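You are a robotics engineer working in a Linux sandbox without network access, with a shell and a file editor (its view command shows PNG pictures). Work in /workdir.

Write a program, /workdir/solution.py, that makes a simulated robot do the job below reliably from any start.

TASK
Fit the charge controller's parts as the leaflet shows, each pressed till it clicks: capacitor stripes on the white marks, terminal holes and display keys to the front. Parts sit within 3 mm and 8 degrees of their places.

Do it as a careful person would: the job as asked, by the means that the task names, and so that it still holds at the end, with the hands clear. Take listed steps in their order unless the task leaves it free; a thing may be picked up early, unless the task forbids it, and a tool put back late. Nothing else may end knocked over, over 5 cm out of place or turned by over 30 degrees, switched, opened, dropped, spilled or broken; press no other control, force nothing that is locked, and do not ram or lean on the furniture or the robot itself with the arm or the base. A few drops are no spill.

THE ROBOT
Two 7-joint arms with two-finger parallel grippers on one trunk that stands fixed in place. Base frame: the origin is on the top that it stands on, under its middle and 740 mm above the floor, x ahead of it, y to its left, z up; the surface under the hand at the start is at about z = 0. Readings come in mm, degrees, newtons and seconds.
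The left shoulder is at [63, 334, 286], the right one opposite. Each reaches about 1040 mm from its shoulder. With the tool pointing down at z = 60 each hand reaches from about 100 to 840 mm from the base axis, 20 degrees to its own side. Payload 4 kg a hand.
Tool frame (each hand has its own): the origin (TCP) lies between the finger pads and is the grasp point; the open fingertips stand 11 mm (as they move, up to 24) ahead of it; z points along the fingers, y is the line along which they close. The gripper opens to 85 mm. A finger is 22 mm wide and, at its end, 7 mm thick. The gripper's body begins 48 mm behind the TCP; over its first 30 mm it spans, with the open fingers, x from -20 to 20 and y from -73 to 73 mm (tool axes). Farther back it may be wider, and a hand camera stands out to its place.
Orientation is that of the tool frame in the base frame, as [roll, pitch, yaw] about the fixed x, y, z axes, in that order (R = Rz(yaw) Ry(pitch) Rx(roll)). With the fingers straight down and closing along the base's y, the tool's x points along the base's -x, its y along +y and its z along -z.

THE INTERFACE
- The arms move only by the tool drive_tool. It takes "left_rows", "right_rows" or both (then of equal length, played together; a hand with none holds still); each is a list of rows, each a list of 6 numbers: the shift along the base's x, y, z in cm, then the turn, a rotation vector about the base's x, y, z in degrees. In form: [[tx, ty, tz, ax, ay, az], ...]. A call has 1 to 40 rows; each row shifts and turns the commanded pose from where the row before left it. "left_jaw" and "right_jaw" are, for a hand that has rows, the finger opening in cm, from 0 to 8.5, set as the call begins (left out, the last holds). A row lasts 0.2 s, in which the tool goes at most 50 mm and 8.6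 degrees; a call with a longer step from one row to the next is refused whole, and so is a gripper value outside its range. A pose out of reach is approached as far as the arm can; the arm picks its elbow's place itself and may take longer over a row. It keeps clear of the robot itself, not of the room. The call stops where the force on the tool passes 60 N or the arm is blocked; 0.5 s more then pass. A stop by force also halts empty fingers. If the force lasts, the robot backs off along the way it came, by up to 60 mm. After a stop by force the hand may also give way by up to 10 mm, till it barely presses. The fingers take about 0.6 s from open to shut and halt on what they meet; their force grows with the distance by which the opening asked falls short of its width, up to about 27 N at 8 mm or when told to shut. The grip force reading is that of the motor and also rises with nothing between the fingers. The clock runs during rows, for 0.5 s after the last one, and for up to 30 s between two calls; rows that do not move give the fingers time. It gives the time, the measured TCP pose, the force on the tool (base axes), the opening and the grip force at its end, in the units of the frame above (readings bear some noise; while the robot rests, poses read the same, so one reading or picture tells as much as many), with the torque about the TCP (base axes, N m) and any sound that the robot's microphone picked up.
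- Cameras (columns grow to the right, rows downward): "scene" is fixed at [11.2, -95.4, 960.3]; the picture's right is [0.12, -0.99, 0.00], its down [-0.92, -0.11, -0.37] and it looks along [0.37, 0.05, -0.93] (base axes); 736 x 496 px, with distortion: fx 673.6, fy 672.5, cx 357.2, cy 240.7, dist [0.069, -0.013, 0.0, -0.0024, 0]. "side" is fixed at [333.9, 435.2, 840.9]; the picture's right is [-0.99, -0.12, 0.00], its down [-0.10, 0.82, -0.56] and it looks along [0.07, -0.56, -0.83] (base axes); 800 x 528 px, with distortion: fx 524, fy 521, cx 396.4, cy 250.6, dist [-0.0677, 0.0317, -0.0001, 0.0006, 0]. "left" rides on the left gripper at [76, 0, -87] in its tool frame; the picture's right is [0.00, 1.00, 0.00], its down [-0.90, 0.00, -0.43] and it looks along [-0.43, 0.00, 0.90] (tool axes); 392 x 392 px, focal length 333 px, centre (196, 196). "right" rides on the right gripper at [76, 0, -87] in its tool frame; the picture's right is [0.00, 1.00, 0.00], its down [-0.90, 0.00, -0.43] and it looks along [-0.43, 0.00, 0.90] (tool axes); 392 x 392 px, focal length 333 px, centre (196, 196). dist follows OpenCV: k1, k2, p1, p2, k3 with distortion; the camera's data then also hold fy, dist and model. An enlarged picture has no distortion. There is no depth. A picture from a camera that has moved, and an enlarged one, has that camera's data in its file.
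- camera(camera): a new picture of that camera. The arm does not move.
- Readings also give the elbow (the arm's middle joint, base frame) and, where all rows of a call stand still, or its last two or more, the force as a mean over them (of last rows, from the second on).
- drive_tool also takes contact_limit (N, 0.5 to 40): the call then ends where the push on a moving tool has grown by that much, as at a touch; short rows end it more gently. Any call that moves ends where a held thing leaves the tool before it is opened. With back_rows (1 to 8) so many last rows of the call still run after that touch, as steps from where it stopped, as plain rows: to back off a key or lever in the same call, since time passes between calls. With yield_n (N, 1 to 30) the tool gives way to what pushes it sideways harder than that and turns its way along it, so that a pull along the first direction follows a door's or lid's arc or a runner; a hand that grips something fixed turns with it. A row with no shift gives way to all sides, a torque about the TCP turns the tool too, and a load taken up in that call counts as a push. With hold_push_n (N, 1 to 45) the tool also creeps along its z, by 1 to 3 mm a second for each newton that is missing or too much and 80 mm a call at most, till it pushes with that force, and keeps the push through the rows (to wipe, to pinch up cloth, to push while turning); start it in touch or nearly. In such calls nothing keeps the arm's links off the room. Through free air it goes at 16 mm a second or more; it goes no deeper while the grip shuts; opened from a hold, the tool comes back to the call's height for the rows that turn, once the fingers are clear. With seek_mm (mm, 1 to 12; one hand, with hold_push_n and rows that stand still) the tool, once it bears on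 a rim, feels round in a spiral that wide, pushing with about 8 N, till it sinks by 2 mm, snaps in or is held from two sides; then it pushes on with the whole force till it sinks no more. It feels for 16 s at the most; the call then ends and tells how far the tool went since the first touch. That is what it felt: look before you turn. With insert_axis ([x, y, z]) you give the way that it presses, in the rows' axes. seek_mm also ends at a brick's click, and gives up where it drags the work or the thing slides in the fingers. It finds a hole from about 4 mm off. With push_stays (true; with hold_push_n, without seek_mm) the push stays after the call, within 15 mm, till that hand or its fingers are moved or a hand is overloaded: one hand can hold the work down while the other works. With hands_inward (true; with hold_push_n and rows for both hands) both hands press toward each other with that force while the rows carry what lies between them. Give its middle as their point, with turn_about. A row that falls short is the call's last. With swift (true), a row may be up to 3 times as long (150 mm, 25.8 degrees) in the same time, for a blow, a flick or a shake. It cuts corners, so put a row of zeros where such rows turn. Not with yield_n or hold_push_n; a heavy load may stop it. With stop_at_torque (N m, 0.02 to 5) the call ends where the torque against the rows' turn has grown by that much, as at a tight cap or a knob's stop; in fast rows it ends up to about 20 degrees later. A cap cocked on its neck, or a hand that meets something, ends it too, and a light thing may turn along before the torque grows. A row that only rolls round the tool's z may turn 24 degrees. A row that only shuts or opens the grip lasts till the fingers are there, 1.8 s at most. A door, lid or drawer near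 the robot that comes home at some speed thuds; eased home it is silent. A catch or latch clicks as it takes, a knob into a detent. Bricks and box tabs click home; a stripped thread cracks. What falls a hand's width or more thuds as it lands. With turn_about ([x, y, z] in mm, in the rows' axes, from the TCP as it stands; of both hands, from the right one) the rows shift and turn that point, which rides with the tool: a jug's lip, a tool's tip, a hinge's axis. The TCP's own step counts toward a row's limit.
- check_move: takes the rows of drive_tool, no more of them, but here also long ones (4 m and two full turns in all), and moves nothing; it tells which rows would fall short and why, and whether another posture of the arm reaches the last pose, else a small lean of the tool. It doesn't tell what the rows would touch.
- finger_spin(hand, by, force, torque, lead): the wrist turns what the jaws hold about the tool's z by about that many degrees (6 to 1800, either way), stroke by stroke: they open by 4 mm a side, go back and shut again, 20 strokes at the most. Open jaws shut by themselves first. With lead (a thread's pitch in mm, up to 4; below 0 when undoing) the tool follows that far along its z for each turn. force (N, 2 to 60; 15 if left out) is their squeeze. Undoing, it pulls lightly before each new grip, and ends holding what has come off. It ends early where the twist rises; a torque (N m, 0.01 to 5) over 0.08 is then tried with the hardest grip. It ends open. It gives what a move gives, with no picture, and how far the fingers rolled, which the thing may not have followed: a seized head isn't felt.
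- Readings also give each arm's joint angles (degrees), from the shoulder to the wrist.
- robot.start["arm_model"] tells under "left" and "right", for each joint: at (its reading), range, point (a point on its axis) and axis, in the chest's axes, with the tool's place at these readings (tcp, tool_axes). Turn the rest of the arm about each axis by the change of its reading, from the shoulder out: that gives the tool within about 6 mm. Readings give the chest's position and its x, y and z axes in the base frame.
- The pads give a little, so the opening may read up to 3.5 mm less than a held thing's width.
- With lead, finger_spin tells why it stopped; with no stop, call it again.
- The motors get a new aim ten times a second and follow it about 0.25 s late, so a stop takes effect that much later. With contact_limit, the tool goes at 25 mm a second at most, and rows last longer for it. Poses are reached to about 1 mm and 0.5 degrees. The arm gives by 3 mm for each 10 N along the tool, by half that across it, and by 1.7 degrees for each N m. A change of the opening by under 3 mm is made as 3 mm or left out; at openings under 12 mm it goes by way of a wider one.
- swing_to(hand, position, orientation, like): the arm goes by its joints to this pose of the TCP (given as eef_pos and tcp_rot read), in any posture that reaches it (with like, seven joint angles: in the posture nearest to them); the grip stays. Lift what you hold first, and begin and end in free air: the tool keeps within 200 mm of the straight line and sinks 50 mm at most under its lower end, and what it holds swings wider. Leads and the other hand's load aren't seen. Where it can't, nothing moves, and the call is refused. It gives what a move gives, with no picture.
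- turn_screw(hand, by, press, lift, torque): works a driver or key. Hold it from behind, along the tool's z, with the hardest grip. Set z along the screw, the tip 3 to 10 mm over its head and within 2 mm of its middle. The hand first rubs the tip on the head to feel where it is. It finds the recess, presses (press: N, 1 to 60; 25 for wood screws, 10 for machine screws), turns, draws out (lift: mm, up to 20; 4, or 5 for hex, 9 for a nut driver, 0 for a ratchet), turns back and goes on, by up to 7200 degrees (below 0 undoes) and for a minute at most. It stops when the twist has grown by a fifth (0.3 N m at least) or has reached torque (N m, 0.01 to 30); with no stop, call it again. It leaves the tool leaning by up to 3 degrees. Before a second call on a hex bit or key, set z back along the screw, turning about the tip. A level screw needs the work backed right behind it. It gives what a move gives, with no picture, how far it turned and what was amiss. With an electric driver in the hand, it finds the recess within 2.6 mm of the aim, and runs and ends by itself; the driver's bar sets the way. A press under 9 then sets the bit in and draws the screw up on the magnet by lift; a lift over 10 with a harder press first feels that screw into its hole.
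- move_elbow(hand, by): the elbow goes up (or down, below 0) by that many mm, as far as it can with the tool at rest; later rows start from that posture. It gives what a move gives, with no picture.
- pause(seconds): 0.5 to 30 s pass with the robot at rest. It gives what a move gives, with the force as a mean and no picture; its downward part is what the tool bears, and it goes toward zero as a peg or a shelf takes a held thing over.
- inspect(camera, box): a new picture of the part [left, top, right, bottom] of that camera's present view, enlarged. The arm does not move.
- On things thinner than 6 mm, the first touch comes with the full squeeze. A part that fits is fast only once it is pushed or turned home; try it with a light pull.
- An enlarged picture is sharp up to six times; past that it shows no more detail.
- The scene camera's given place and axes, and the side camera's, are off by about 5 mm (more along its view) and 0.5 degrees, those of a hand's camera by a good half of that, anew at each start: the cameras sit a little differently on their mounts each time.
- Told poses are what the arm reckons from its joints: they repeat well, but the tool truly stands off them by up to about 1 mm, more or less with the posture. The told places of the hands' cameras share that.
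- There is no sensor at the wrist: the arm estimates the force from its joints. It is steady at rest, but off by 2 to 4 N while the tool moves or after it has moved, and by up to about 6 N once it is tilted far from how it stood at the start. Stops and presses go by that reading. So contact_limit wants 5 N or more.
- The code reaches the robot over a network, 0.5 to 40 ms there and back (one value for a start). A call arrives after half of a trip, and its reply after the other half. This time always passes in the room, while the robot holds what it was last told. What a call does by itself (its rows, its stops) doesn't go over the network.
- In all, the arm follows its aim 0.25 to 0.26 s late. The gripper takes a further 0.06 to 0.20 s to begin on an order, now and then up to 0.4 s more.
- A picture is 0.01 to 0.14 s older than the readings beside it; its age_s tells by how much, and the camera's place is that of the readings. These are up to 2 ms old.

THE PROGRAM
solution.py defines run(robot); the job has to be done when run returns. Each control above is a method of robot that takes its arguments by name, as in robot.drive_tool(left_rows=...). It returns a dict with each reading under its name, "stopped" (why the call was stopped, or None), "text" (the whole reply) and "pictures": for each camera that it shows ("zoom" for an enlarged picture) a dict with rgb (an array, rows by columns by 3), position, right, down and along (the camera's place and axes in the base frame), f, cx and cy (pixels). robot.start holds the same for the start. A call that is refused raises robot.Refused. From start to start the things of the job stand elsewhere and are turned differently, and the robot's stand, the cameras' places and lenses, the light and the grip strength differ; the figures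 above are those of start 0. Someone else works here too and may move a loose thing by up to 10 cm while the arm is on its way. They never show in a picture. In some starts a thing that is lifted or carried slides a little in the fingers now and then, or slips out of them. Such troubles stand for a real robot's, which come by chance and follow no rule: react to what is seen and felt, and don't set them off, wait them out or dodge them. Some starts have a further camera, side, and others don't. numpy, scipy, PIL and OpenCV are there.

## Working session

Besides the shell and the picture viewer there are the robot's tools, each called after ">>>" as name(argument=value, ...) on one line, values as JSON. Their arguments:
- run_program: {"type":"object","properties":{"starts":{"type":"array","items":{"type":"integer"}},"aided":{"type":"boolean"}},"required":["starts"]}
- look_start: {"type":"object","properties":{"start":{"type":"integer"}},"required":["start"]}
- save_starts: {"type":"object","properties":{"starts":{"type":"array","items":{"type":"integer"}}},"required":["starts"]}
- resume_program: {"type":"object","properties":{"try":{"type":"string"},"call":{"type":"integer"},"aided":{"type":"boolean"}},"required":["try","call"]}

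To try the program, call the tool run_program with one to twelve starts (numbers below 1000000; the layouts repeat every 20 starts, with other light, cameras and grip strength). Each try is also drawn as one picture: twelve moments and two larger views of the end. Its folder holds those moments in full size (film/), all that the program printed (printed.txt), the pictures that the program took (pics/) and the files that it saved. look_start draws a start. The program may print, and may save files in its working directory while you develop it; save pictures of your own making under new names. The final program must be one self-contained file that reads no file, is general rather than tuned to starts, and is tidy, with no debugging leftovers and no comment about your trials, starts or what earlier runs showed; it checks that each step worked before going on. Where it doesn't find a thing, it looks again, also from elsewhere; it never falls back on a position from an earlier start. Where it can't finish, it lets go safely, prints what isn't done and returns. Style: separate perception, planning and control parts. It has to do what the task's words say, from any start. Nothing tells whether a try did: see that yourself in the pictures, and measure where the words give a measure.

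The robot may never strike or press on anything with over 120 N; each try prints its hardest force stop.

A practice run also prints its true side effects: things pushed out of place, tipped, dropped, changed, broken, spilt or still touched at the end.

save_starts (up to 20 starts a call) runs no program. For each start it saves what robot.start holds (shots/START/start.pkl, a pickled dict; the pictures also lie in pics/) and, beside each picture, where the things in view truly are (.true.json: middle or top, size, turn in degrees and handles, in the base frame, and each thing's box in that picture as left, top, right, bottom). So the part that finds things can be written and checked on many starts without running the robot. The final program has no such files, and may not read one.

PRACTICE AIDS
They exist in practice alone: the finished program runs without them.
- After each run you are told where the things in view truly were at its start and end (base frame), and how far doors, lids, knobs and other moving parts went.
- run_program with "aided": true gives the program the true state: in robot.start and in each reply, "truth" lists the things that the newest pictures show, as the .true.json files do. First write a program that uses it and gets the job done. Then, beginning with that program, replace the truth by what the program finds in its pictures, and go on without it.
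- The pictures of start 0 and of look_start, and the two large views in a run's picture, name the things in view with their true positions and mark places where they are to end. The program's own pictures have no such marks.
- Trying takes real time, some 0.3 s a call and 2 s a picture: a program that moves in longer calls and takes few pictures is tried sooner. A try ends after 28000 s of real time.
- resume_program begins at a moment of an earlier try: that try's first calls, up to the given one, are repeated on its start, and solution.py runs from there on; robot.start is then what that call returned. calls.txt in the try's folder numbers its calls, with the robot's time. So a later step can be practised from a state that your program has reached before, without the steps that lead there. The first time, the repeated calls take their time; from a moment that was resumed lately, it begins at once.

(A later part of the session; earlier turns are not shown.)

```bash
cd /workdir && cat src/33_loose.py src/34_bench.py
```

```text
def affinity(colours, others):
    """How alike colours are, from 0 to 1. Light and shade count little."""
    first, second = ((each + 10) @ OPPONENT for each in (colours, others))
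    hue = first[..., 1:] / first[..., :1] - second[..., 1:] / second[..., :1]
    return 1 / (1 + 36 * dot(hue, hue) + 1.4 * np.log(first[..., 0] / second[..., 0]) ** 2)


def grain(colours):
    """A picture's edges as vectors of twice their angle, so that light on dark counts as dark on light."""
    smooth = likeness(colours)
    right, down = (cv2.Sobel(smooth, -1, *order, scale=1 / 8) for order in ((1, 0), (0, 1)))
    power = dot(right, right) + dot(down, down) + 4.0
    return np.dstack([dot(right, right) - dot(down, down), 2 * dot(right, down)]) / power[..., None]


def facing(point, eye):
    """The frame at a point whose z axis goes to the eye."""
    sight = unit(eye - point)
    return shift(*point) @ turn(*unit(np.cross(UP, sight)) * np.degrees(np.arccos(sight[2])))


class Album:
    """How a kind of part looks from all sides: its edges, and where it shows each of its colours."""

    EYE, BACKDROP, CHANCE = 200 * UP, (255, 0, 255), 0.2

    def __init__(self, kind):
        self.kind, corners = kind, kind.shape.corners
        self.middle = (corners.min(axis=0) + corners.max(axis=0)) / 2
        self.radius = length(corners - self.middle).max()
        self.cell = max(1.0, self.radius / 16)
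        self.half = int(self.radius / self.cell) + 3
        self.palette = np.unique(kind.shape.colours, axis=0)
        pictures, poses = [], []
        for tilt in np.arange(0, 181, 22.5):
            for roll in np.linspace(0, 360, max(4 * round(4 * np.sin(np.radians(tilt))), 1), endpoint=False):
                pose = turn(x=tilt) @ turn(z=roll)
                layers = self.portrait(pose)
                for angle in range(0, 360, 10):
                    warp = cv2.getRotationMatrix2D((2 * self.half,) * 2, -angle, 1.0) / 2
                    picture = cv2.warpAffine(layers, warp, (2 * self.half + 1,) * 2, flags=cv2.INTER_NEAREST)
                    picture[..., :2] = picture[..., :2] @ turn(z=2 * angle)[:2, :2].T
                    pictures.append(picture)
                    poses.append(turn(z=angle) @ pose)
        self.pictures, self.poses = np.array(pictures), np.array(poses)
        self.colour = self.palette[self.pictures[..., 2:].sum(axis=(0, 1, 2)).argmax()]
        self.dues = 0.3 * (self.pictures[..., :2] ** 2).sum(axis=(1, 2, 3))

    def plane(self, margin):
        return level_grid(np.zeros(3), (self.half + margin + 0.1) * self.cell, self.cell / 2)

    def portrait(self, pose):
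        """The part's edges and the patches of its colours, seen from above when it is turned to that pose."""
        plane, scene = self.plane(0), Scene([(self.kind.shape, pose @ shift(*-self.middle))])
        _, number, normal = scene.cast(self.EYE, unit(plane - self.EYE).reshape(-1, 3))
        paints = np.where(number[:, None] < 0, self.BACKDROP, scene.colours[number]).reshape(plane.shape)
        shading = (0.9 + normal @ (0.1, 0.15, 0.1)).reshape(*plane.shape[:2], 1)
        patches = [(paints == paint).all(axis=2) for paint in self.palette]
        return cv2.GaussianBlur(np.dstack([grain(paints * shading), *patches]).astype(np.float32), (0, 0), 1.0)

    def match(self, view, frame, known, reach):
        """How well a view agrees with each picture, at each shift of up to `reach` cells in a frame's plane."""
        plane = carry(frame, self.plane(reach))
        colours = flattened(view, plane, self.cell / 2)
        behind = known.paint(view.eye, unit(plane - view.eye).reshape(-1, 3))[0].reshape(plane.shape)
        usual = np.maximum(affinity(colours, behind), self.CHANCE)
        odds = [0.15 * np.tanh(np.log(affinity(colours, paint) / usual)) for paint in self.palette]
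        layers = cv2.GaussianBlur(np.dstack([grain(colours), *odds]).astype(np.float32), (0, 0), 1.5)[::2, ::2]
        windows = np.lib.stride_tricks.sliding_window_view(layers, self.pictures.shape[1:])
        scores = self.pictures.reshape(len(self.poses), -1) @ windows.reshape((2 * reach + 1) ** 2, -1).T
        return (scores - self.dues[:, None]).reshape(-1, 2 * reach + 1, 2 * reach + 1)

    def spot(self, view, ray, known, reach):
        """The best agreement near a line of sight, and where the part's middle would then be."""
        distance = min(known.cast(view.eye, ray[None])[0][0], view.eye[2] / -ray[2])
        frame = facing(view.eye + ray * (distance - 10), view.eye)
        scores = self.match(view, frame, known, reach).max(axis=0)
        row, column = np.array(np.unravel_index(scores.argmax(), scores.shape)) - reach
        return scores.max(), carry(frame, (column * self.cell, row * self.cell, 0))

    def guesses(self, views, point, known, count=3):
        """The poses near a point, in different attitudes, that agree best with all the views together."""
        reach, steps = int(16 / self.cell), lattice((-8, 8), (-8, 8), (-14, 16), 1.2 * self.cell)
        frames = [facing(point, view.eye) for view in views]
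        poses, total = frames[0] @ self.poses, 0.0
        for view, frame in zip(views, frames):
            own, seen = (Rotation.from_matrix(each[:, :3, :3]).as_quat() for each in (self.poses, inverse(frame) @ poses))
            column, row = np.clip(np.round(steps @ frame[:3, :2] / self.cell).astype(int) + reach, 0, 2 * reach).T
            total += self.match(view, frame, known, reach)[np.abs(seen @ own.T).argmax(axis=1)][:, row, column]
        chosen, axes = [], [2] if self.kind.round else [0, 1, 2]
        for index in np.argsort(-total.max(axis=1))[:400]:
            pose = shift(*steps[total[index].argmax()]) @ poses[index] @ shift(*-self.middle)
            new = all(np.abs(np.diag(inverse(pose) @ other)[axes]).min() < 0.87 for other in chosen)
            if new and len(chosen) < count and not known.buries(self.kind.shape, pose):
                chosen.append(pose)
        return chosen


def sightings(view, album, bench, fingers, near):
    """The places where a hand's picture may show a part that isn't accounted for, the likeliest first."""
    known = Scene([fingers, *bench.things()])
    pixels = np.dstack(np.meshgrid(*(np.arange(0, size, 2.0) for size in view.size)))
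    rays, colours = view.rays(pixels), view.sample(pixels)
    behind, things = (np.array(rows) for rows in zip(*(known.paint(view.eye, row) for row in rays)))
    places = view.eye - rays * (view.eye[2] / rays[..., 2:])
    familiar = (things > 0) | bench.ground.is_bare(places)
    colours *= np.median(behind[familiar].sum(axis=1) / (colours[familiar].sum(axis=1) + 1))
    hue = affinity(colours, 0.9 * album.colour)
    odd_colours = np.maximum(hue - np.maximum(affinity(colours, behind), album.CHANCE), 0)
    odd_edges = np.maximum(length(grain(colours)) - cv2.dilate(length(grain(behind)), disc(1)), 0)
    hidden = cv2.dilate((things == 0).astype(np.uint8), disc(6))
    evidence = (odd_colours + hue * odd_edges) * np.where(familiar, 1, 0.2) * (1 - hidden)
    blur = album.radius / 8 * view.focal[0] / view.eye[2]
    evidence = cv2.GaussianBlur(evidence, (0, 0), blur) / (1 + (length(places - near) / 120) ** 2)
    peaks = np.argwhere((evidence == cv2.dilate(evidence, disc(3 * blur))) & (evidence > 0.003))
    peaks = sorted(map(tuple, peaks), key=lambda peak: -evidence[peak])[:12]
    spots = [(evidence[peak], *album.spot(view, rays[peak], known, 8)) for peak in peaks]
    return [point for _, _, point in sorted(spots, key=lambda spot: -spot[0] * max(spot[1], 10))]


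def resemblance(views, shape, pose, others):
    """How well a shape at that pose agrees with the pictures, in its pattern of light and dark and in its colours."""
    corners, scene, results = carry(pose, shape.corners), Scene([(shape, pose), *others]), []
    middle = corners.mean(axis=0)
    for view in views:
        plane = carry(facing(middle, view.eye), level_grid(np.zeros(3), length(corners - middle).max(), 0.5))
        painted, things = scene.paint(view.eye, unit(plane - view.eye).reshape(-1, 3))
        own = cv2.erode((things == 0).reshape(plane.shape[:2]).astype(np.uint8), disc(1)) > 0
        pictures = painted.reshape(plane.shape), flattened(view, plane, 0.5)
        if own.sum() > 50:
            model, seen = (tones - tones.mean(axis=0) for tones in (likeness(each)[own] for each in pictures))
            power = (dot(model, model).mean() + 9) * (dot(seen, seen).mean() + 9)
            results.append((dot(model, seen).mean() / np.sqrt(power), affinity(*pictures)[own].mean()))
    return np.mean(results or [(0, 0)], axis=0)


def find_loose(views, album, point, others):
    """The pose of a part that lies near a point in any attitude, or None. The first view is the one from above."""
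    kind, known, middle = album.kind, Scene(others), shift(z=album.kind.size[2] / 2)

    def best(guesses):
        fits = [fit_pose(views, kind.shape, guess, (3, 3, 3, 8, 8, 8), others, (2.5, 1.5, 1.0, 0.5)) for guess in guesses]
        return max(fits, key=lambda fit: fit.support + 0.5 * resemblance(views, kind.shape, fit.pose, others)[0])

    def turned(pose, turns):
        return [pose @ middle @ each @ inverse(middle) for each in turns]

    _, point = album.spot(views[0], unit(point - views[0].eye), known, 5)
    guesses = album.guesses(views, point, known)
    if not guesses:
        return None
    fit = best(guesses)
    if fit.support < 0.7:
        fit = best(turned(fit.pose, [turn(*axis) for axis in np.r_[[(0, 0, 0)], np.eye(3), -np.eye(3)] * 10]))
    rolls = np.arange(0, kind.period, 30 if kind.round else 180)
    fit = best(turned(fit.pose, [turn(x=flip) @ turn(z=roll) for flip in (0, 180) for roll in rolls]))
    pattern, colouring = resemblance(views, kind.shape, fit.pose, others)
    note("loose", kind.middle(fit.pose), lean(fit.pose), heading(fit.pose), fit.support, fit.extent, pattern, colouring)
    whole = sum(Outline(view, kind.shape, fit.pose, Scene([(kind.shape, fit.pose)])).expected.sum() for view in views)
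    plausible = fit.support > 0.42 and fit.extent > 0.5 * whole and pattern > 0.15 and colouring > 0.25
    return fit.pose if plausible and not known.buries(kind.shape, fit.pose) else None

@dataclass(eq=False)
class Fixture:
    """The board or a tray, with the arm on whose side it stands."""
    name: str
    shape: Shape
    side: str
    pose: np.ndarray


@dataclass(eq=False)
class Site:
    """A seat on the board or a slot in a tray."""
    fixture: Fixture
    place: np.ndarray

    @property
    def pose(self):
        return self.fixture.pose @ self.place

    def turns(self, period):
        return [Site(self.fixture, self.place @ turn(z=angle)) for angle in range(0, 360, period)]


@dataclass(eq=False)
class Part:
    """A part, the slot that it came in and its seat. It stands in a site, is loose at a pose, or is to be sought."""
    kind: Kind
    slot: Site
    seat: Site
    site: Site = None
    loose: np.ndarray = None
    last: np.ndarray = None
    clicked: bool = False
    misses: tuple = ()

    @property
    def pose(self):
        return self.site.pose if self.site else self.loose

    @property
    def seated(self):
        return self.site is not None and self.site.fixture is self.seat.fixture

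    @property
    def fitted(self):
        return self.seated and self.clicked

    def lose(self, last):
        self.site, self.loose, self.last = None, None, last

    def settle(self, pose):
        """Notes where it was seen: in its seat, in its slot, or loose."""
        self.site, self.loose = None, pose
        plain = self.kind.round and self.kind.period < 360
        for site in self.seat.turns(self.kind.period) + self.slot.turns(180):
            x, y, z, *_, roll = offset(site.pose, pose)
            if np.hypot(x, y) < 2 and z < self.kind.lead - 1.2 and lean(pose) < 8 and (plain or abs(roll) < 8):
                self.site = site
        self.clicked &= self.seated and pose[2, 3] < self.seat.pose[2, 3] + 1.5


class Bench:
    """What is known of the board, the trays and the parts."""

    def __init__(self):
        self.board = Fixture("board", BOARD, "left", None)
        self.trays = [Fixture(f"{side} tray", tray_shape(packing), side, None)
                      for side, packing in zip(("left", "right"), PACKING)]
        slots = [(kind, Site(tray, shift(x, y) @ turn(z=angle)))
                 for tray, packing in zip(self.trays, PACKING) for kind, x, y, angle in packing]
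        self.parts = []
        for kind, place in LEAFLET:
            _, slot = slots.pop([packed for packed, _ in slots].index(kind))
            self.parts.append(Part(kind, slot, Site(self.board, shift(*place)), slot))
        self.ground = Ground()

    def contents(self, fixture):
        """A fixture and the parts that stand in it, in its own frame."""
        return [(fixture.shape, np.eye(4))] + [(part.kind.shape, part.site.place) for part in self.parts
                                               if part.site and part.site.fixture is fixture]

    def vacancies(self, kind):
        """The empty slots that suit a kind's pins, each both ways round."""
        taken = [part.site.pose[:3, 3] for part in self.parts if part.site]
        slots = [part.slot for part in self.parts
                 if part.kind.feet[0] > kind.feet[0] - 0.1 and abs(part.kind.feet[1] - kind.feet[1]) < 0.1]
        return [site for slot in slots for site in slot.turns(180)
                if all(length(slot.pose[:3, 3] - place) > 5 for place in taken)]

    def things(self, *but):
        """Each shape on the bench with its pose, leaving out some."""
        return ([(each.shape, each.pose) for each in (self.board, *self.trays) if each not in but] +
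                [(part.kind.shape, part.pose) for part in self.parts if part not in but and part.pose is not None])


def find_fixture(view, contents, middle, radius, headings):
    """A fixture's pose in a hand's picture, from its own edges and those of the parts in it."""
    _, guess = locate(view, contents, middle, radius, headings)
    whole = Shape([replace(solid, pose=pose @ solid.pose) for shape, pose in contents for solid in shape.solids], 2.0)
    guess = best_trial([view], whole, guess, trials(guess, span(4, 1), span(4, 1), 0, 0, 0, span(2, 1)), [], 0.7)
    return fit_pose([view], whole, guess, (3, 3, 0.1, 0.05, 0.05, 2), reaches=(2.0, 1.0, 0.7))


def find_again(view, fixture, others):
    """A fixture's pose in a picture from just over it, if it has hardly moved."""
    near = trials(fixture.pose, span(3, 0.6), span(3, 0.6), 0, 0, 0, 0)
    start = best_trial([view], fixture.shape, fixture.pose, near, others)
    return fit_pose([view], fixture.shape, start, (1, 1, 1, 0.03, 0.03, 0.1), others, (1.5, 0.7, 0.5))


def likelier(plain, bold, margin=0.08):
    """Of two fits the first, unless the second is clearly better."""
    return bold if bold.support > plain.support + margin else plain


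def find_near(views, kind, guess, others, reach):
    """A part that lies as `guess` has it, though it may have been shifted by `reach` and turned a little."""
    swivel = 0.5 if kind.round and abs(guess[2, 2]) > 0.98 else 3.0
    spread = (3, 3, 0.3 * len(views) ** 2, 0.01, 0.01, swivel)
    near = trials(guess, span(reach, 0.8), span(reach, 0.8), 0, 0, 0, span(swivel, 3))
    starts = guess, best_trial(views[-1:], kind.shape, guess, near, others)
    return likelier(*(fit_pose(views, kind.shape, start, spread, others) for start in starts), margin=0.0)


def stripe_roll(view, pose, others):
    """How far an upright capacitor is turned from that pose, by the stripe on its rim; 0 if that doesn't show."""
    angles = np.arange(-180, 180)
    radial = -np.c_[np.cos(np.radians(angles)), np.sin(np.radians(angles)), np.zeros(360)]
    rim = carry(pose, np.multiply.outer((7.3, 7.7, 8.1), radial) + CAPACITOR.size[2] * UP)
    tones = view.sample(view.project(rim)).mean(axis=2).min(axis=0)
    seen = Scene(others).cast(view.eye, unit(rim[1] - view.eye))[0] > length(rim[1] - view.eye)
    dark, light = np.percentile(tones * seen, (50, 90))
    bright = np.clip((tones - dark) / max(light - dark, 1) - 0.45, -0.25, 0.25) * seen
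    scores = uniform_filter1d(bright, 73, mode="wrap") - 1e-4 * np.abs(angles)
    return angles[scores.argmax()] if light > 1.5 * dark + 8 and scores.max() > 0.1 else 0


def find_slid(view, kind, expected, others):
    """An upright part between the fingers, which may have slid or tipped in them."""
    axes = turn(z=heading(view.tool @ turn(z=90)) + 90)

    def fit(start, *spread):
        return fit_pose([view], kind.shape, start, spread, others, (0.7, 0.5), axes)

    def seek(start, *ranges):
        return best_trial([view], kind.shape, start, trials(start, *ranges, axes=axes), others, blur=0.3)

    still = fit(expected, 0.03, 0.03, 0.3, 0.05, 0.05, 0.05)
    slid = fit(seek(expected, 0, 0, np.arange(-9, 4, 0.3), 0, 0, 0), 0.03, 0.03, 1.0, 0.05, 0.05, 0.05)
    askew = fit(seek(slid.pose, span(3, 0.5), 0, span(2, 0.5), 0, span(12, 2), 0), 1.0, 0.1, 1.0, 0.3, 3.0, 0.05)
    note("held", still.support, slid.support, askew.support, offset(expected, askew.pose))
    upright = likelier(still, slid)
    return likelier(upright, askew, 0.12) if length(offset(upright.pose, askew.pose)[3:5]) > 6 else upright


def find_held(view, kind, held, others):
    """A part that was at `held` in the tool's frame. A capacitor may also have rolled."""
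    fit = find_slid(view, kind, view.tool @ held, others)
    roll = stripe_roll(view, fit.pose, others) if kind is CAPACITOR else 0
    return find_slid(view, kind, view.tool @ held @ turn(z=roll), others) if abs(roll) > 2 else fit


def find_proud(view, kind, seat, others):
    """A part that stands in its seat, though perhaps not home."""
    proud = best_trial([view], kind.shape, seat, trials(seat, 0, 0, np.arange(0, kind.lead + 1, 0.4), 0, 0, 0), others)
    return likelier(*(fit_pose([view], kind.shape, start, (0.15, 0.15, 0.2, 0.1, 0.1, 0.1), others) for start in (seat, proud)))
```

```bash
cd /workdir && cat src/00_head.py src/10_geometry.py src/20_models.py
```

```text
"""Fits the parts of a charge controller onto its board, in the leaflet's order.

The file has five parts: geometry, the models of the things, perception,
planning and control. Lengths are in mm, angles in degrees, forces in N.
A pose is a 4 x 4 matrix that maps a thing's own frame into the base frame.
"""
from contextlib import suppress
from dataclasses import dataclass, replace
from functools import cached_property, lru_cache
from itertools import product

import cv2
import numpy as np
from scipy.ndimage import gaussian_filter1d, uniform_filter1d
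from scipy.optimize import least_squares
from scipy.spatial.transform import Rotation


# ==========================================================================
# Geometry
# ==========================================================================

UP = np.array([0.0, 0.0, 1.0])


def shift(x=0.0, y=0.0, z=0.0):
    pose = np.eye(4)
    pose[:3, 3] = x, y, z
    return pose


def turn(x=0.0, y=0.0, z=0.0):
    """The pose that turns by the rotation vector (x, y, z)."""
    pose = np.eye(4)
    pose[:3, :3] = cv2.Rodrigues(np.radians([x, y, z], dtype=float))[0]
    return pose


def nudge(step):
    """The pose for six numbers: a shift and a rotation vector."""
    return shift(*step[:3]) @ turn(*step[3:])


def inverse(pose):
    back = np.eye(4)
    back[:3, :3] = pose[:3, :3].T
    back[:3, 3] = -pose[:3, :3].T @ pose[:3, 3]
    return back


def carry(pose, points):
    return np.asarray(points, float) @ pose[:3, :3].T + pose[:3, 3]


def rotation_vector(matrix):
    return Rotation.from_matrix(matrix[:3, :3]).as_rotvec(degrees=True)


def offset(start, end):
    """The six numbers that nudge `start` into `end`, in the axes of `start`."""
    between = inverse(start) @ end
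    return np.r_[between[:3, 3], rotation_vector(between)]


def dot(a, b):
    return np.einsum("...i,...i->...", a, b)


def length(vectors):
    return np.sqrt(dot(vectors, vectors))


def unit(vectors):
    return vectors / np.maximum(length(vectors), 1e-9)[..., None]


def heading(pose):
    """The direction of the pose's x axis, seen from above."""
    return float(np.degrees(np.arctan2(pose[1, 0], pose[0, 0])))


def lean(pose):
    """The angle between the pose's z axis and the vertical."""
    return float(np.degrees(np.arccos(np.clip(pose[2, 2], -1, 1))))


def wrapped(angle, period=360.0):
    return (angle + period / 2) % period - period / 2


def lattice(xs, ys, zs, spacing):
    axes = [np.linspace(low, high, int((high - low) / spacing) + 2) for low, high in (xs, ys, zs)]
    return np.array(np.meshgrid(*axes)).reshape(3, -1).T


@dataclass
class Solid:
    """A box, or a cylinder round its z axis. A very thin one is a print; a stroke is a print's outline alone."""
    pose: np.ndarray
    half: np.ndarray
    colour: tuple
    round: bool = False
    bevel: float = 0.0
    weight: float = 1.0
    stroke: bool = False

    def corners(self):
        """Points whose hull is the solid."""
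        angles = np.radians(np.arange(0, 360, 22.5) if self.round else (45, 135, 225, 315))
        rim = np.c_[np.cos(angles), np.sin(angles)] * (1.0 if self.round else 2 ** 0.5)
        return carry(self.pose, [self.half * (x, y, z) for x, y in rim for z in (-1, 1)])


PRINT = 0.02


def box(middle, size, colour, bevel=0.0, weight=1.0, turned=(0, 0, 0)):
    return Solid(shift(*middle) @ turn(*turned), np.array(size) / 2, colour, False, bevel, weight)


def block(x, y, bottom, top, width, depth, colour, bevel=0.0, weight=1.0):
    return box((x, y, (bottom + top) / 2), (width, depth, top - bottom), colour, bevel, weight)


def post(x, y, bottom, top, diameter, colour, bevel=0.0, weight=1.0):
    half = np.array([diameter, diameter, top - bottom]) / 2
    return Solid(shift(x, y, (bottom + top) / 2), half, colour, True, bevel, weight)


def patch(x, y, z, width, depth, colour, weight=1.0):
    return block(x, y, z, z + PRINT, width, depth, colour, 0.0, weight)


def spot(x, y, z, diameter, colour, weight=1.0):
    return post(x, y, z, z + PRINT, diameter, colour, 0.0, weight)


def stroke(solid):
    solid.stroke = True
    return solid


def beneath(solid):
    return replace(solid, pose=turn(x=180) @ solid.pose)


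def edge_samples(solid, spacing):
    """Points on a solid's edges: rows of point, tangent and the two faces' normals."""
    core = np.maximum(solid.half - solid.bevel, 0.0)
    flat = solid.half[2] < PRINT
    ends = (1,) if flat else (1, -1)
    axes, rows = np.eye(3), []

    def along(half):
        count = max(int(round(2 * half / spacing)), 1)
        return ((np.arange(count) + 0.5) / count * 2 - 1)[:, None] * max(half - 0.3, 0.0)

    if solid.round:
        count = int(max(2 * np.pi * solid.half[0] / spacing, min(6 * solid.half[0], 12)))
        angle = (np.arange(count) + 0.5) * 2 * np.pi / count
        radial = np.c_[np.cos(angle), np.sin(angle), np.zeros(count)]
        for end in ends:
            rows.append((radial * core[0] + end * core[2] * UP, np.cross(UP, radial), end * UP, radial))
        if solid.half[2] > 1:
            for sense in (1, -1):
                rows.append((along(core[2]) * UP, sense * UP, np.zeros(3), np.zeros(3)))
    else:
        for run, first, second in ((0, 2, 1), (1, 2, 0), (2, 0, 1)):
            if run == 2 and solid.half[2] < 1:
                continue
            for one in (ends if first == 2 else (1, -1)):
                for other in (1, -1):
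                    corner = one * core[first] * axes[first] + other * core[second] * axes[second]
                    rows.append((corner + along(core[run]) * axes[run], axes[run],
                                 one * axes[first], other * axes[second]))
    samples = np.concatenate([np.stack(np.broadcast_arrays(*row), axis=1) for row in rows])
    samples = samples @ solid.pose[:3, :3].T
    samples[:, 0] += solid.pose[:3, 3]
    return samples


class Shape:
    """A rigid thing made of solids."""

    def __init__(self, solids, spacing=1.0):
        self.solids = solids
        self.poses = np.array([s.pose for s in solids])
        self.halves = np.array([s.half for s in solids])
        self.rounds = np.array([s.round for s in solids])
        self.bevels = np.array([s.bevel for s in solids])
        self.strokes = np.array([s.stroke for s in solids])
        self.colours = np.array([s.colour for s in solids], float)
        self.hulls = [s.corners() for s in solids if s.half[2] > PRINT]
        self.corners = np.concatenate(self.hulls)
        self.centre = np.average(self.poses[:, :3, 3], axis=0, weights=self.halves.prod(axis=1))
        edged = [i for i, s in enumerate(solids) if s.weight > 0]
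        samples = [edge_samples(solids[i], spacing) for i in edged]
        self.edges = np.concatenate(samples + [np.zeros((0, 4, 3))])
        self.owners = np.repeat(edged, [len(s) for s in samples]).astype(int)
        self.weights = np.array([s.weight for s in solids])[self.owners]

    def outline(self, eye):
        """The edges that face an eye, all in the shape's frame.

        Gives points, tangents, the samples' numbers, and which of them lie
        between two faces in view.
        """
        point, tangent, first, second = np.moveaxis(self.edges, 1, 0)
        sight = unit(eye - point)
        across = unit(np.cross(tangent, sight))
        flank = ~first.any(axis=1)
        faces = (dot(first, sight) > 0.02).astype(int) + (dot(second, sight) > 0.02)
        flat = self.halves[self.owners, 2] < PRINT
        bevel = self.bevels[self.owners]
        outward = np.where(flat[:, None], second, first + second)
        away = across * np.where(flank | (dot(across, outward) > 0), 1, -1)[:, None]
        reach = np.where(flank, self.halves[self.owners, 0], bevel)
        bulge = np.where((faces == 2)[:, None], unit(first + second), away)
        seen = np.where(flat, dot(first, sight) > 0.15, flank | (faces > 0))
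        index = np.flatnonzero(seen)
        crease = (faces == 2) & ~flat
        return (point + bulge * reach[:, None])[index], tangent[index], index, crease[index]


class Scene:
    """Shapes at their poses, to cast rays at."""

    def __init__(self, placed):
        filled = ~np.concatenate([shape.strokes for shape, _ in placed])
        self.poses = np.concatenate([pose @ shape.poses for shape, pose in placed])[filled]
        self.halves, self.rounds, self.bevels, self.colours = (
            np.concatenate([getattr(shape, name) for shape, _ in placed])[filled]
            for name in ("halves", "rounds", "bevels", "colours"))
        self.things = np.repeat(np.arange(len(placed)), [len(shape.solids) for shape, _ in placed])[filled]

    def cast(self, eyes, rays, shrink=0.0):
        """For each ray: the distance to the first hit, the solid's number (or -1), the normal."""
        eyes = np.broadcast_to(eyes, rays.shape)
        middles = self.poses[:, :3, 3]
        ahead = rays @ middles.T - dot(eyes, rays)[:, None]
        apart = dot(middles, middles) - 2 * eyes @ middles.T + dot(eyes, eyes)[:, None]
        ray, solid = np.nonzero(apart - ahead ** 2 < dot(self.halves, self.halves) + 0.01)
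        axes = self.poses[solid, :3, :3]
        origin = np.einsum("nij,ni->nj", axes, eyes[ray] - middles[solid])
        way = np.einsum("nij,ni->nj", axes, rays[ray])
        way[np.abs(way) < 1e-9] = 1e-9
        half = np.maximum(self.halves[solid] - shrink * self.bevels[solid, None], PRINT / 2)
        slack = half / np.abs(way)
        enter, leave = -origin / way - slack, -origin / way + slack
        curved = self.rounds[solid]
        a, b = dot(way[curved, :2], way[curved, :2]), dot(origin[curved, :2], way[curved, :2])
        room = b ** 2 - a * (dot(origin[curved, :2], origin[curved, :2]) - half[curved, 0] ** 2)
        width = np.where(room > 0, np.sqrt(np.abs(room)), -1.0) / a
        enter[curved, :2], leave[curved, :2] = (-b / a - width)[:, None], (-b / a + width)[:, None]
        depth = enter.max(axis=1)
        hits = np.flatnonzero((depth < leave.min(axis=1)) & (depth > 0))
        hits = hits[np.argsort(-depth[hits])]
        face = enter[hits].argmax(axis=1)
        normal = -np.sign(way[hits]) * np.eye(3)[face]
        side = curved[hits] & (face < 2)
        normal[side] = unit((origin[hits] + depth[hits, None] * way[hits])[side] * (1, 1, 0))
        distance, number, normals = np.full(len(rays), np.inf), np.full(len(rays), -1), np.zeros(rays.shape)
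        distance[ray[hits]], number[ray[hits]] = depth[hits], solid[hits]
        normals[ray[hits]] = np.einsum("nij,nj->ni", axes[hits], normal)
        return distance, number, normals

    def buries(self, shape, pose):
        """Whether a shape at that pose would lie largely within these, or under the table."""
        points = carry(pose, (shape.corners + shape.corners.mean(axis=0)) / 2)
        local = np.einsum("sij,psi->psj", self.poses[:, :3, :3], points[:, None] - self.poses[:, :3, 3])
        inside = (np.abs(local) < self.halves).all(axis=2) & ~(self.rounds & (length(local[..., :2]) > self.halves[:, 0]))
        return (inside.any(axis=1) | (points[:, 2] < 0)).mean() > 0.3

    def paint(self, eyes, rays):
        """The colour that each ray meets, roughly shaded, and the shape's number (or -1)."""
        _, number, normal = self.cast(eyes, rays, shrink=0.25)
        colour = self.colours[number] * (0.62 + 0.38 * normal[:, 2:])
        colour[number < 0] = TABLE
        return colour, np.where(number < 0, -1, self.things[number])


# ==========================================================================
# Models. The board's and the trays' frames have x to the right, y to the
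# back and z up, with the origin in the top face. A part's frame has the same
# axes when it is fitted, with the origin under the middle of its body.
# ==========================================================================

TABLE, FOAM, STEEL = (32, 78, 75), (160, 160, 157), (150, 155, 150)
LACQUER, WHITE, GOLD, BLACK = (48, 120, 80), (200, 202, 198), (175, 155, 80), (38, 38, 37)
RED, YELLOW, ORANGE = (180, 48, 42), (198, 166, 30), (202, 112, 42)
GREEN, GREY, BLUE, NAVY = (76, 152, 76), (124, 129, 129), (54, 92, 155), (45, 54, 98)
COPPER, SCREEN, SHADE = (170, 116, 42), (142, 161, 106), (85, 88, 88)

BOARD_HEIGHT = 30.0
TRAY_HEIGHT = 12.0


def board_solids():
    solids = [block(-1, 0, -4, -PRINT, 196, 120, LACQUER, weight=0.3)]
    for side in (1, -1):
        solids += [block(-1 + side * 97.5, 0, -30, 11, 7, 127, STEEL, 0.5, 0.0),
                   block(-1 + side * 107, 0, -30, -27, 40, 127, STEEL, 0.5, 0.0)]
    for x, y, width, depth in ((27, 40, 25.8, 19.8), (69, 40, 25.8, 19.8), (-71, 0, 30.7, 14.7),
                               (-29, 0, 30.7, 14.7), (13, 0, 27.7, 15.8), (65, 0, 45.7, 29.8)):
        solids.append(stroke(patch(x, y, 0, width, depth, WHITE)))
    solids.append(stroke(spot(60, -42, 0, 15.9, WHITE)))
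    for x in (-77, -46, -15):
        solids.append(stroke(spot(x, 40, 0, 19.5, WHITE)))
        for angle in range(-45, 46, 15):
            middle = carry(shift(x, 40, 0.06) @ turn(z=angle), (-7.3, 0, 0))
            solids.append(box(middle, (10.6, 3.6, PRINT), WHITE, weight=0.0, turned=(0, 0, angle)))
    holes = [(x + d, 40) for x in (-77, -46, -15) for d in (-5, 5)]
    holes += [(x + d, 0) for x in (-71, -29) for d in (-11, 5, 11)]
    holes += [(5, 0), (21, 0), (56.2, -42), (63.8, -42)]
    for x, y in holes:
        solids += [stroke(spot(x, y, 0.09, 4.25, GOLD)), spot(x, y, 0.09, 5.2, GOLD, 0.0), spot(x, y, 0.12, 3.15, BLACK, 0.0)]
    for x, colour in ((-79, GREEN), (-52, GREY), (-25, BLUE)):
        solids += [block(x, -42, 0, 10, 23, 13, colour, 0.5, 0.3),
                   patch(x, -42, 10, 17.2, 6.8, tuple(0.45 * np.array(colour)), 0.0)]
    for x, colour in ((7, RED), (35, YELLOW)):
        solids += [patch(x, -42, 0, 25.8, 20, colour), block(x, -42, 0, 10, 23, 9, BLACK, 0.5, 0.3)]
    solids.append(block(65, 0, 0, 8, 24, 5.8, BLACK, 0.4, 0.3))
    solids += [post(65 + x, y, 0, 8, 4, WHITE, 0.0, 0.3) for x in (-18, 18) for y in (-10.5, 10.5)]
    solids += [block(84, -42, 0, 7, 12, 12, STEEL, 0.3, 0.3), post(84, -42, 7, 19.5, 6, STEEL, 0.7, 0.0)]
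    for x in (27, 69):
        solids += [block(x, 40, 0, 10, 10, 4.5, BLACK, 0.3, 0.3), block(x, 40, 10, 16, 10, 2.5, STEEL, 0.5, 0.0)]
    return solids


def pins(places, length=4.0):
    return [post(x, 0, -length, 0, 1.8, STEEL, 0.4, 0.8) for x in places]


def fuse_solids(colour):
    blades = [block(x, 0, -6, 0, 5, 1.2, STEEL, 0.3, 0.3) for x in (-4.6, 4.6)]
    return [block(0, 0, 0, 13, 19, 5, colour, 0.5), patch(0, 0, 13, 6, 3.5, tuple(0.6 * np.array(colour)), 0.0)] + blades


def terminal_solids(colour):
    solids = [block(0, 0, 0, 13.6, 20, 13, colour, 0.6), block(0, 0, -7, 0, 16.6, 6.2, colour, 0.5, 0.3)]
    for x in (-5, 5):
        solids += [post(x, 1.2, 13.6, 14.0, 4.8, STEEL, 0.0, 0.3),
                   box((x, -6.5, 6), (6, 6, PRINT), BLACK, turned=(90, 0, 0))]
    return solids


def relay_solids():
    return [block(0, 0, 0, 22, 29, 12.7, ORANGE, 0.6), patch(-10.5, 0, 22, 5, 9, BLACK)] + pins((-11, 5, 11))


def capacitor_solids():
    solids = [post(0, 0, 0, 30, 18, NAVY, 1.0), spot(0, 0, 30, 13.8, WHITE)]
    for angle in (-24, 0, 24):
        middle = carry(turn(z=angle), (-7.75, 0, 15.1))
        solids.append(box(middle, (2.6, 3.7, 29.9), WHITE, 0.2, 1.0, (0, 0, angle)))
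    return solids + pins((-5, 5))


def buzzer_solids():
    return [post(0, 0, 0, 10, 14, BLACK, 0.5), spot(0, 0, 10, 3, GOLD, 2.0)] + pins((-3.8, 3.8))


def knob_solids():
    return [post(0, 0, 0, 14.6, 16.6, STEEL, 0.8, 0.3), spot(0, 0, 15, 14.8, STEEL), beneath(spot(0, 0, 0, 7.5, SHADE))]


def heat_sink_solids():
    fins = [block(3.8 * i, 0, 0, 26, 1.3, 18, BLACK) for i in range(-3, 4)]
    return fins + [block(0, 0, 0, 26, 16, 9, BLACK), block(0, 0, 0, 26, 23, 2, BLACK), beneath(patch(0, 0, 0, 10.8, 5.3, (2, 2, 2)))]


def choke_solids():
    solids = [block(0, 0, 0, 3, 26, 14, BLACK, 0.4)]
    for angle in range(0, 360, 20):
        ring = shift(z=16) @ turn(y=angle) @ shift(x=8.7)
        solids.append(Solid(ring, np.array([4.4, 4.4, 2.3]), COPPER, True, 0.0, 0.15))
    return solids + pins((-8, 8))


def display_solids():
    solids = [block(0, 0, 0, 1.6, 44, 28, BLUE), block(0, 3.5, 1.6, 9, 40, 19, BLACK, 0.4),
              patch(0, 3.5, 9, 36.4, 15.4, SCREEN), block(0, 0, -6, 0, 18, 1.5, BLACK, 0.0, 0.0)]
    return solids + [post(x, -10, 1.6, 5.5, 4.5, WHITE) for x in (-12, 0, 12)]


BOARD = Shape(board_solids(), spacing=1.5)


@dataclass(eq=False)
class Kind:
    """A kind of part.

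    size: of its body, where fingers can grip it. lead: how far it travels into
    its seat. tips: the fingertips' height over the body's underside when it
    stands. period: the smallest turn after which it fits again. stiff: its seat
    grips it all the way in.
    """
    name: str
    shape: Shape
    size: tuple
    lead: float
    tips: float
    period: float
    stiff: bool = False

    @property
    def round(self):
        return self.shape.solids[0].round

    @property
    def feet(self):
        """The length and the width of what stands out under its body."""
        corners = self.shape.corners[self.shape.corners[:, 2] < -1]
        return np.ptp(corners[:, :2], axis=0) if len(corners) else np.zeros(2)

    def middle(self, pose):
        return carry(pose, (0, 0, self.size[2] / 2))


RED_FUSE = Kind("red fuse", Shape(fuse_solids(RED), 0.7), (19, 5, 13), 6, 2.5, 180, stiff=True)
YELLOW_FUSE = Kind("yellow fuse", Shape(fuse_solids(YELLOW), 0.7), (19, 5, 13), 6, 2.5, 180, stiff=True)
BUZZER = Kind("buzzer", Shape(buzzer_solids(), 0.7), (14, 14, 10), 4, 2, 180)
DISPLAY = Kind("display module", Shape(display_solids()), (40, 19, 9), 6, 3.5, 360, stiff=True)
GREEN_BLOCK = Kind("green terminal block", Shape(terminal_solids(GREEN)), (20, 13, 14), 7, 3, 360)
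GREY_BLOCK = Kind("grey terminal block", Shape(terminal_solids(GREY)), (20, 13, 14), 7, 3, 360)
BLUE_BLOCK = Kind("blue terminal block", Shape(terminal_solids(BLUE)), (20, 13, 14), 7, 3, 360)
KNOB = Kind("menu knob", Shape(knob_solids(), 0.7), (17, 17, 15), 9, 3, 180)
RELAY = Kind("relay", Shape(relay_solids()), (29, 12.7, 22), 4, 5, 360)
CHOKE = Kind("ring choke", Shape(choke_solids()), (26, 9, 29), 4, 6, 180)
HEAT_SINK = Kind("heat sink", Shape(heat_sink_solids(), 1.5), (24, 18, 26), 16, 11, 180)
CAPACITOR = Kind("capacitor", Shape(capacitor_solids()), (18, 18, 30), 4, 10, 360)

# The leaflet's steps in their order: each part with its seat on the board.
LEAFLET = (
    (RED_FUSE, (7, -42, 10)), (YELLOW_FUSE, (35, -42, 10)),
    (BUZZER, (60, -42, 0)),
    (DISPLAY, (65, 0, 8)),
    (GREEN_BLOCK, (-79, -42, 10)), (GREY_BLOCK, (-52, -42, 10)), (BLUE_BLOCK, (-25, -42, 10)),
    (KNOB, (84, -42, 10.4)),
    (RELAY, (-71, 0, 0)), (RELAY, (-29, 0, 0)),
    (CHOKE, (13, 0, 0)),
    (HEAT_SINK, (27, 40, 0)), (HEAT_SINK, (69, 40, 0)),
    (CAPACITOR, (-77, 40, 0)), (CAPACITOR, (-46, 40, 0)), (CAPACITOR, (-15, 40, 0)),
)

# The kit's two trays: each part with its slot and the way it is packed.
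PACKING = (
    ((CAPACITOR, -50, 55, 0), (CAPACITOR, 0, 55, 180),
     (RELAY, -50, 0, 0), (GREY_BLOCK, 0, 0, 0), (RELAY, 50, 0, 180),
     (BLUE_BLOCK, -50, -55, 0), (YELLOW_FUSE, 0, -55, 0), (GREEN_BLOCK, 50, -55, 180)),
    ((CAPACITOR, -50, 55, 0), (HEAT_SINK, 0, 55, 0), (HEAT_SINK, 50, 55, 0),
     (CHOKE, -50, 0, 0), (DISPLAY, 50, 0, 0),
     (BUZZER, -50, -55, 0), (RED_FUSE, 0, -55, 0), (KNOB, 50, -55, 0)),
)


def tray_shape(packing):
    """A foam tray with a slot for each part's pins."""
    solids = [block(0, 0, -TRAY_HEIGHT, 0, 152, 156, FOAM, 0.3, 0.4)]
    solids += [patch(x, y, 0, *kind.feet * (1, 1.1) + (1.2, 0.6), BLACK) for kind, x, y, _ in packing if kind.feet.any()]
    return Shape(solids, spacing=1.5)


CAMERA_MOUNT = shift(76, 0, -87) @ turn(y=-25.45) @ turn(z=90)


def fingertip(opening):
    """How far the fingertips stand ahead of the TCP."""
    link = 57.15
    return 24.3 - link + np.sqrt(link ** 2 - (opening / 2 - 5.7) ** 2)


def gripper_shape(opening):
    """The fingers in the tool's frame."""
    tip, solids = fingertip(opening), []
    for side in (1, -1):
        solids += [block(0, side * (opening / 2 + 0.6), tip - 37.5, tip - 3, 22, 1.6, BLACK, weight=0.0),
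                   block(0, side * (opening / 2 + 4.2), tip - 37.5, tip - 3, 22, 5.6, (100, 102, 102), weight=0.0),
                   block(0, side * (opening / 2 + 10.5), tip - 37.5, tip - 6, 18, 7, BLACK, weight=0.0),
                   block(0, side * (opening / 2 + 21), -70, tip - 34, 39, 39, BLACK, weight=0.0)]
    return Shape(solids)
```

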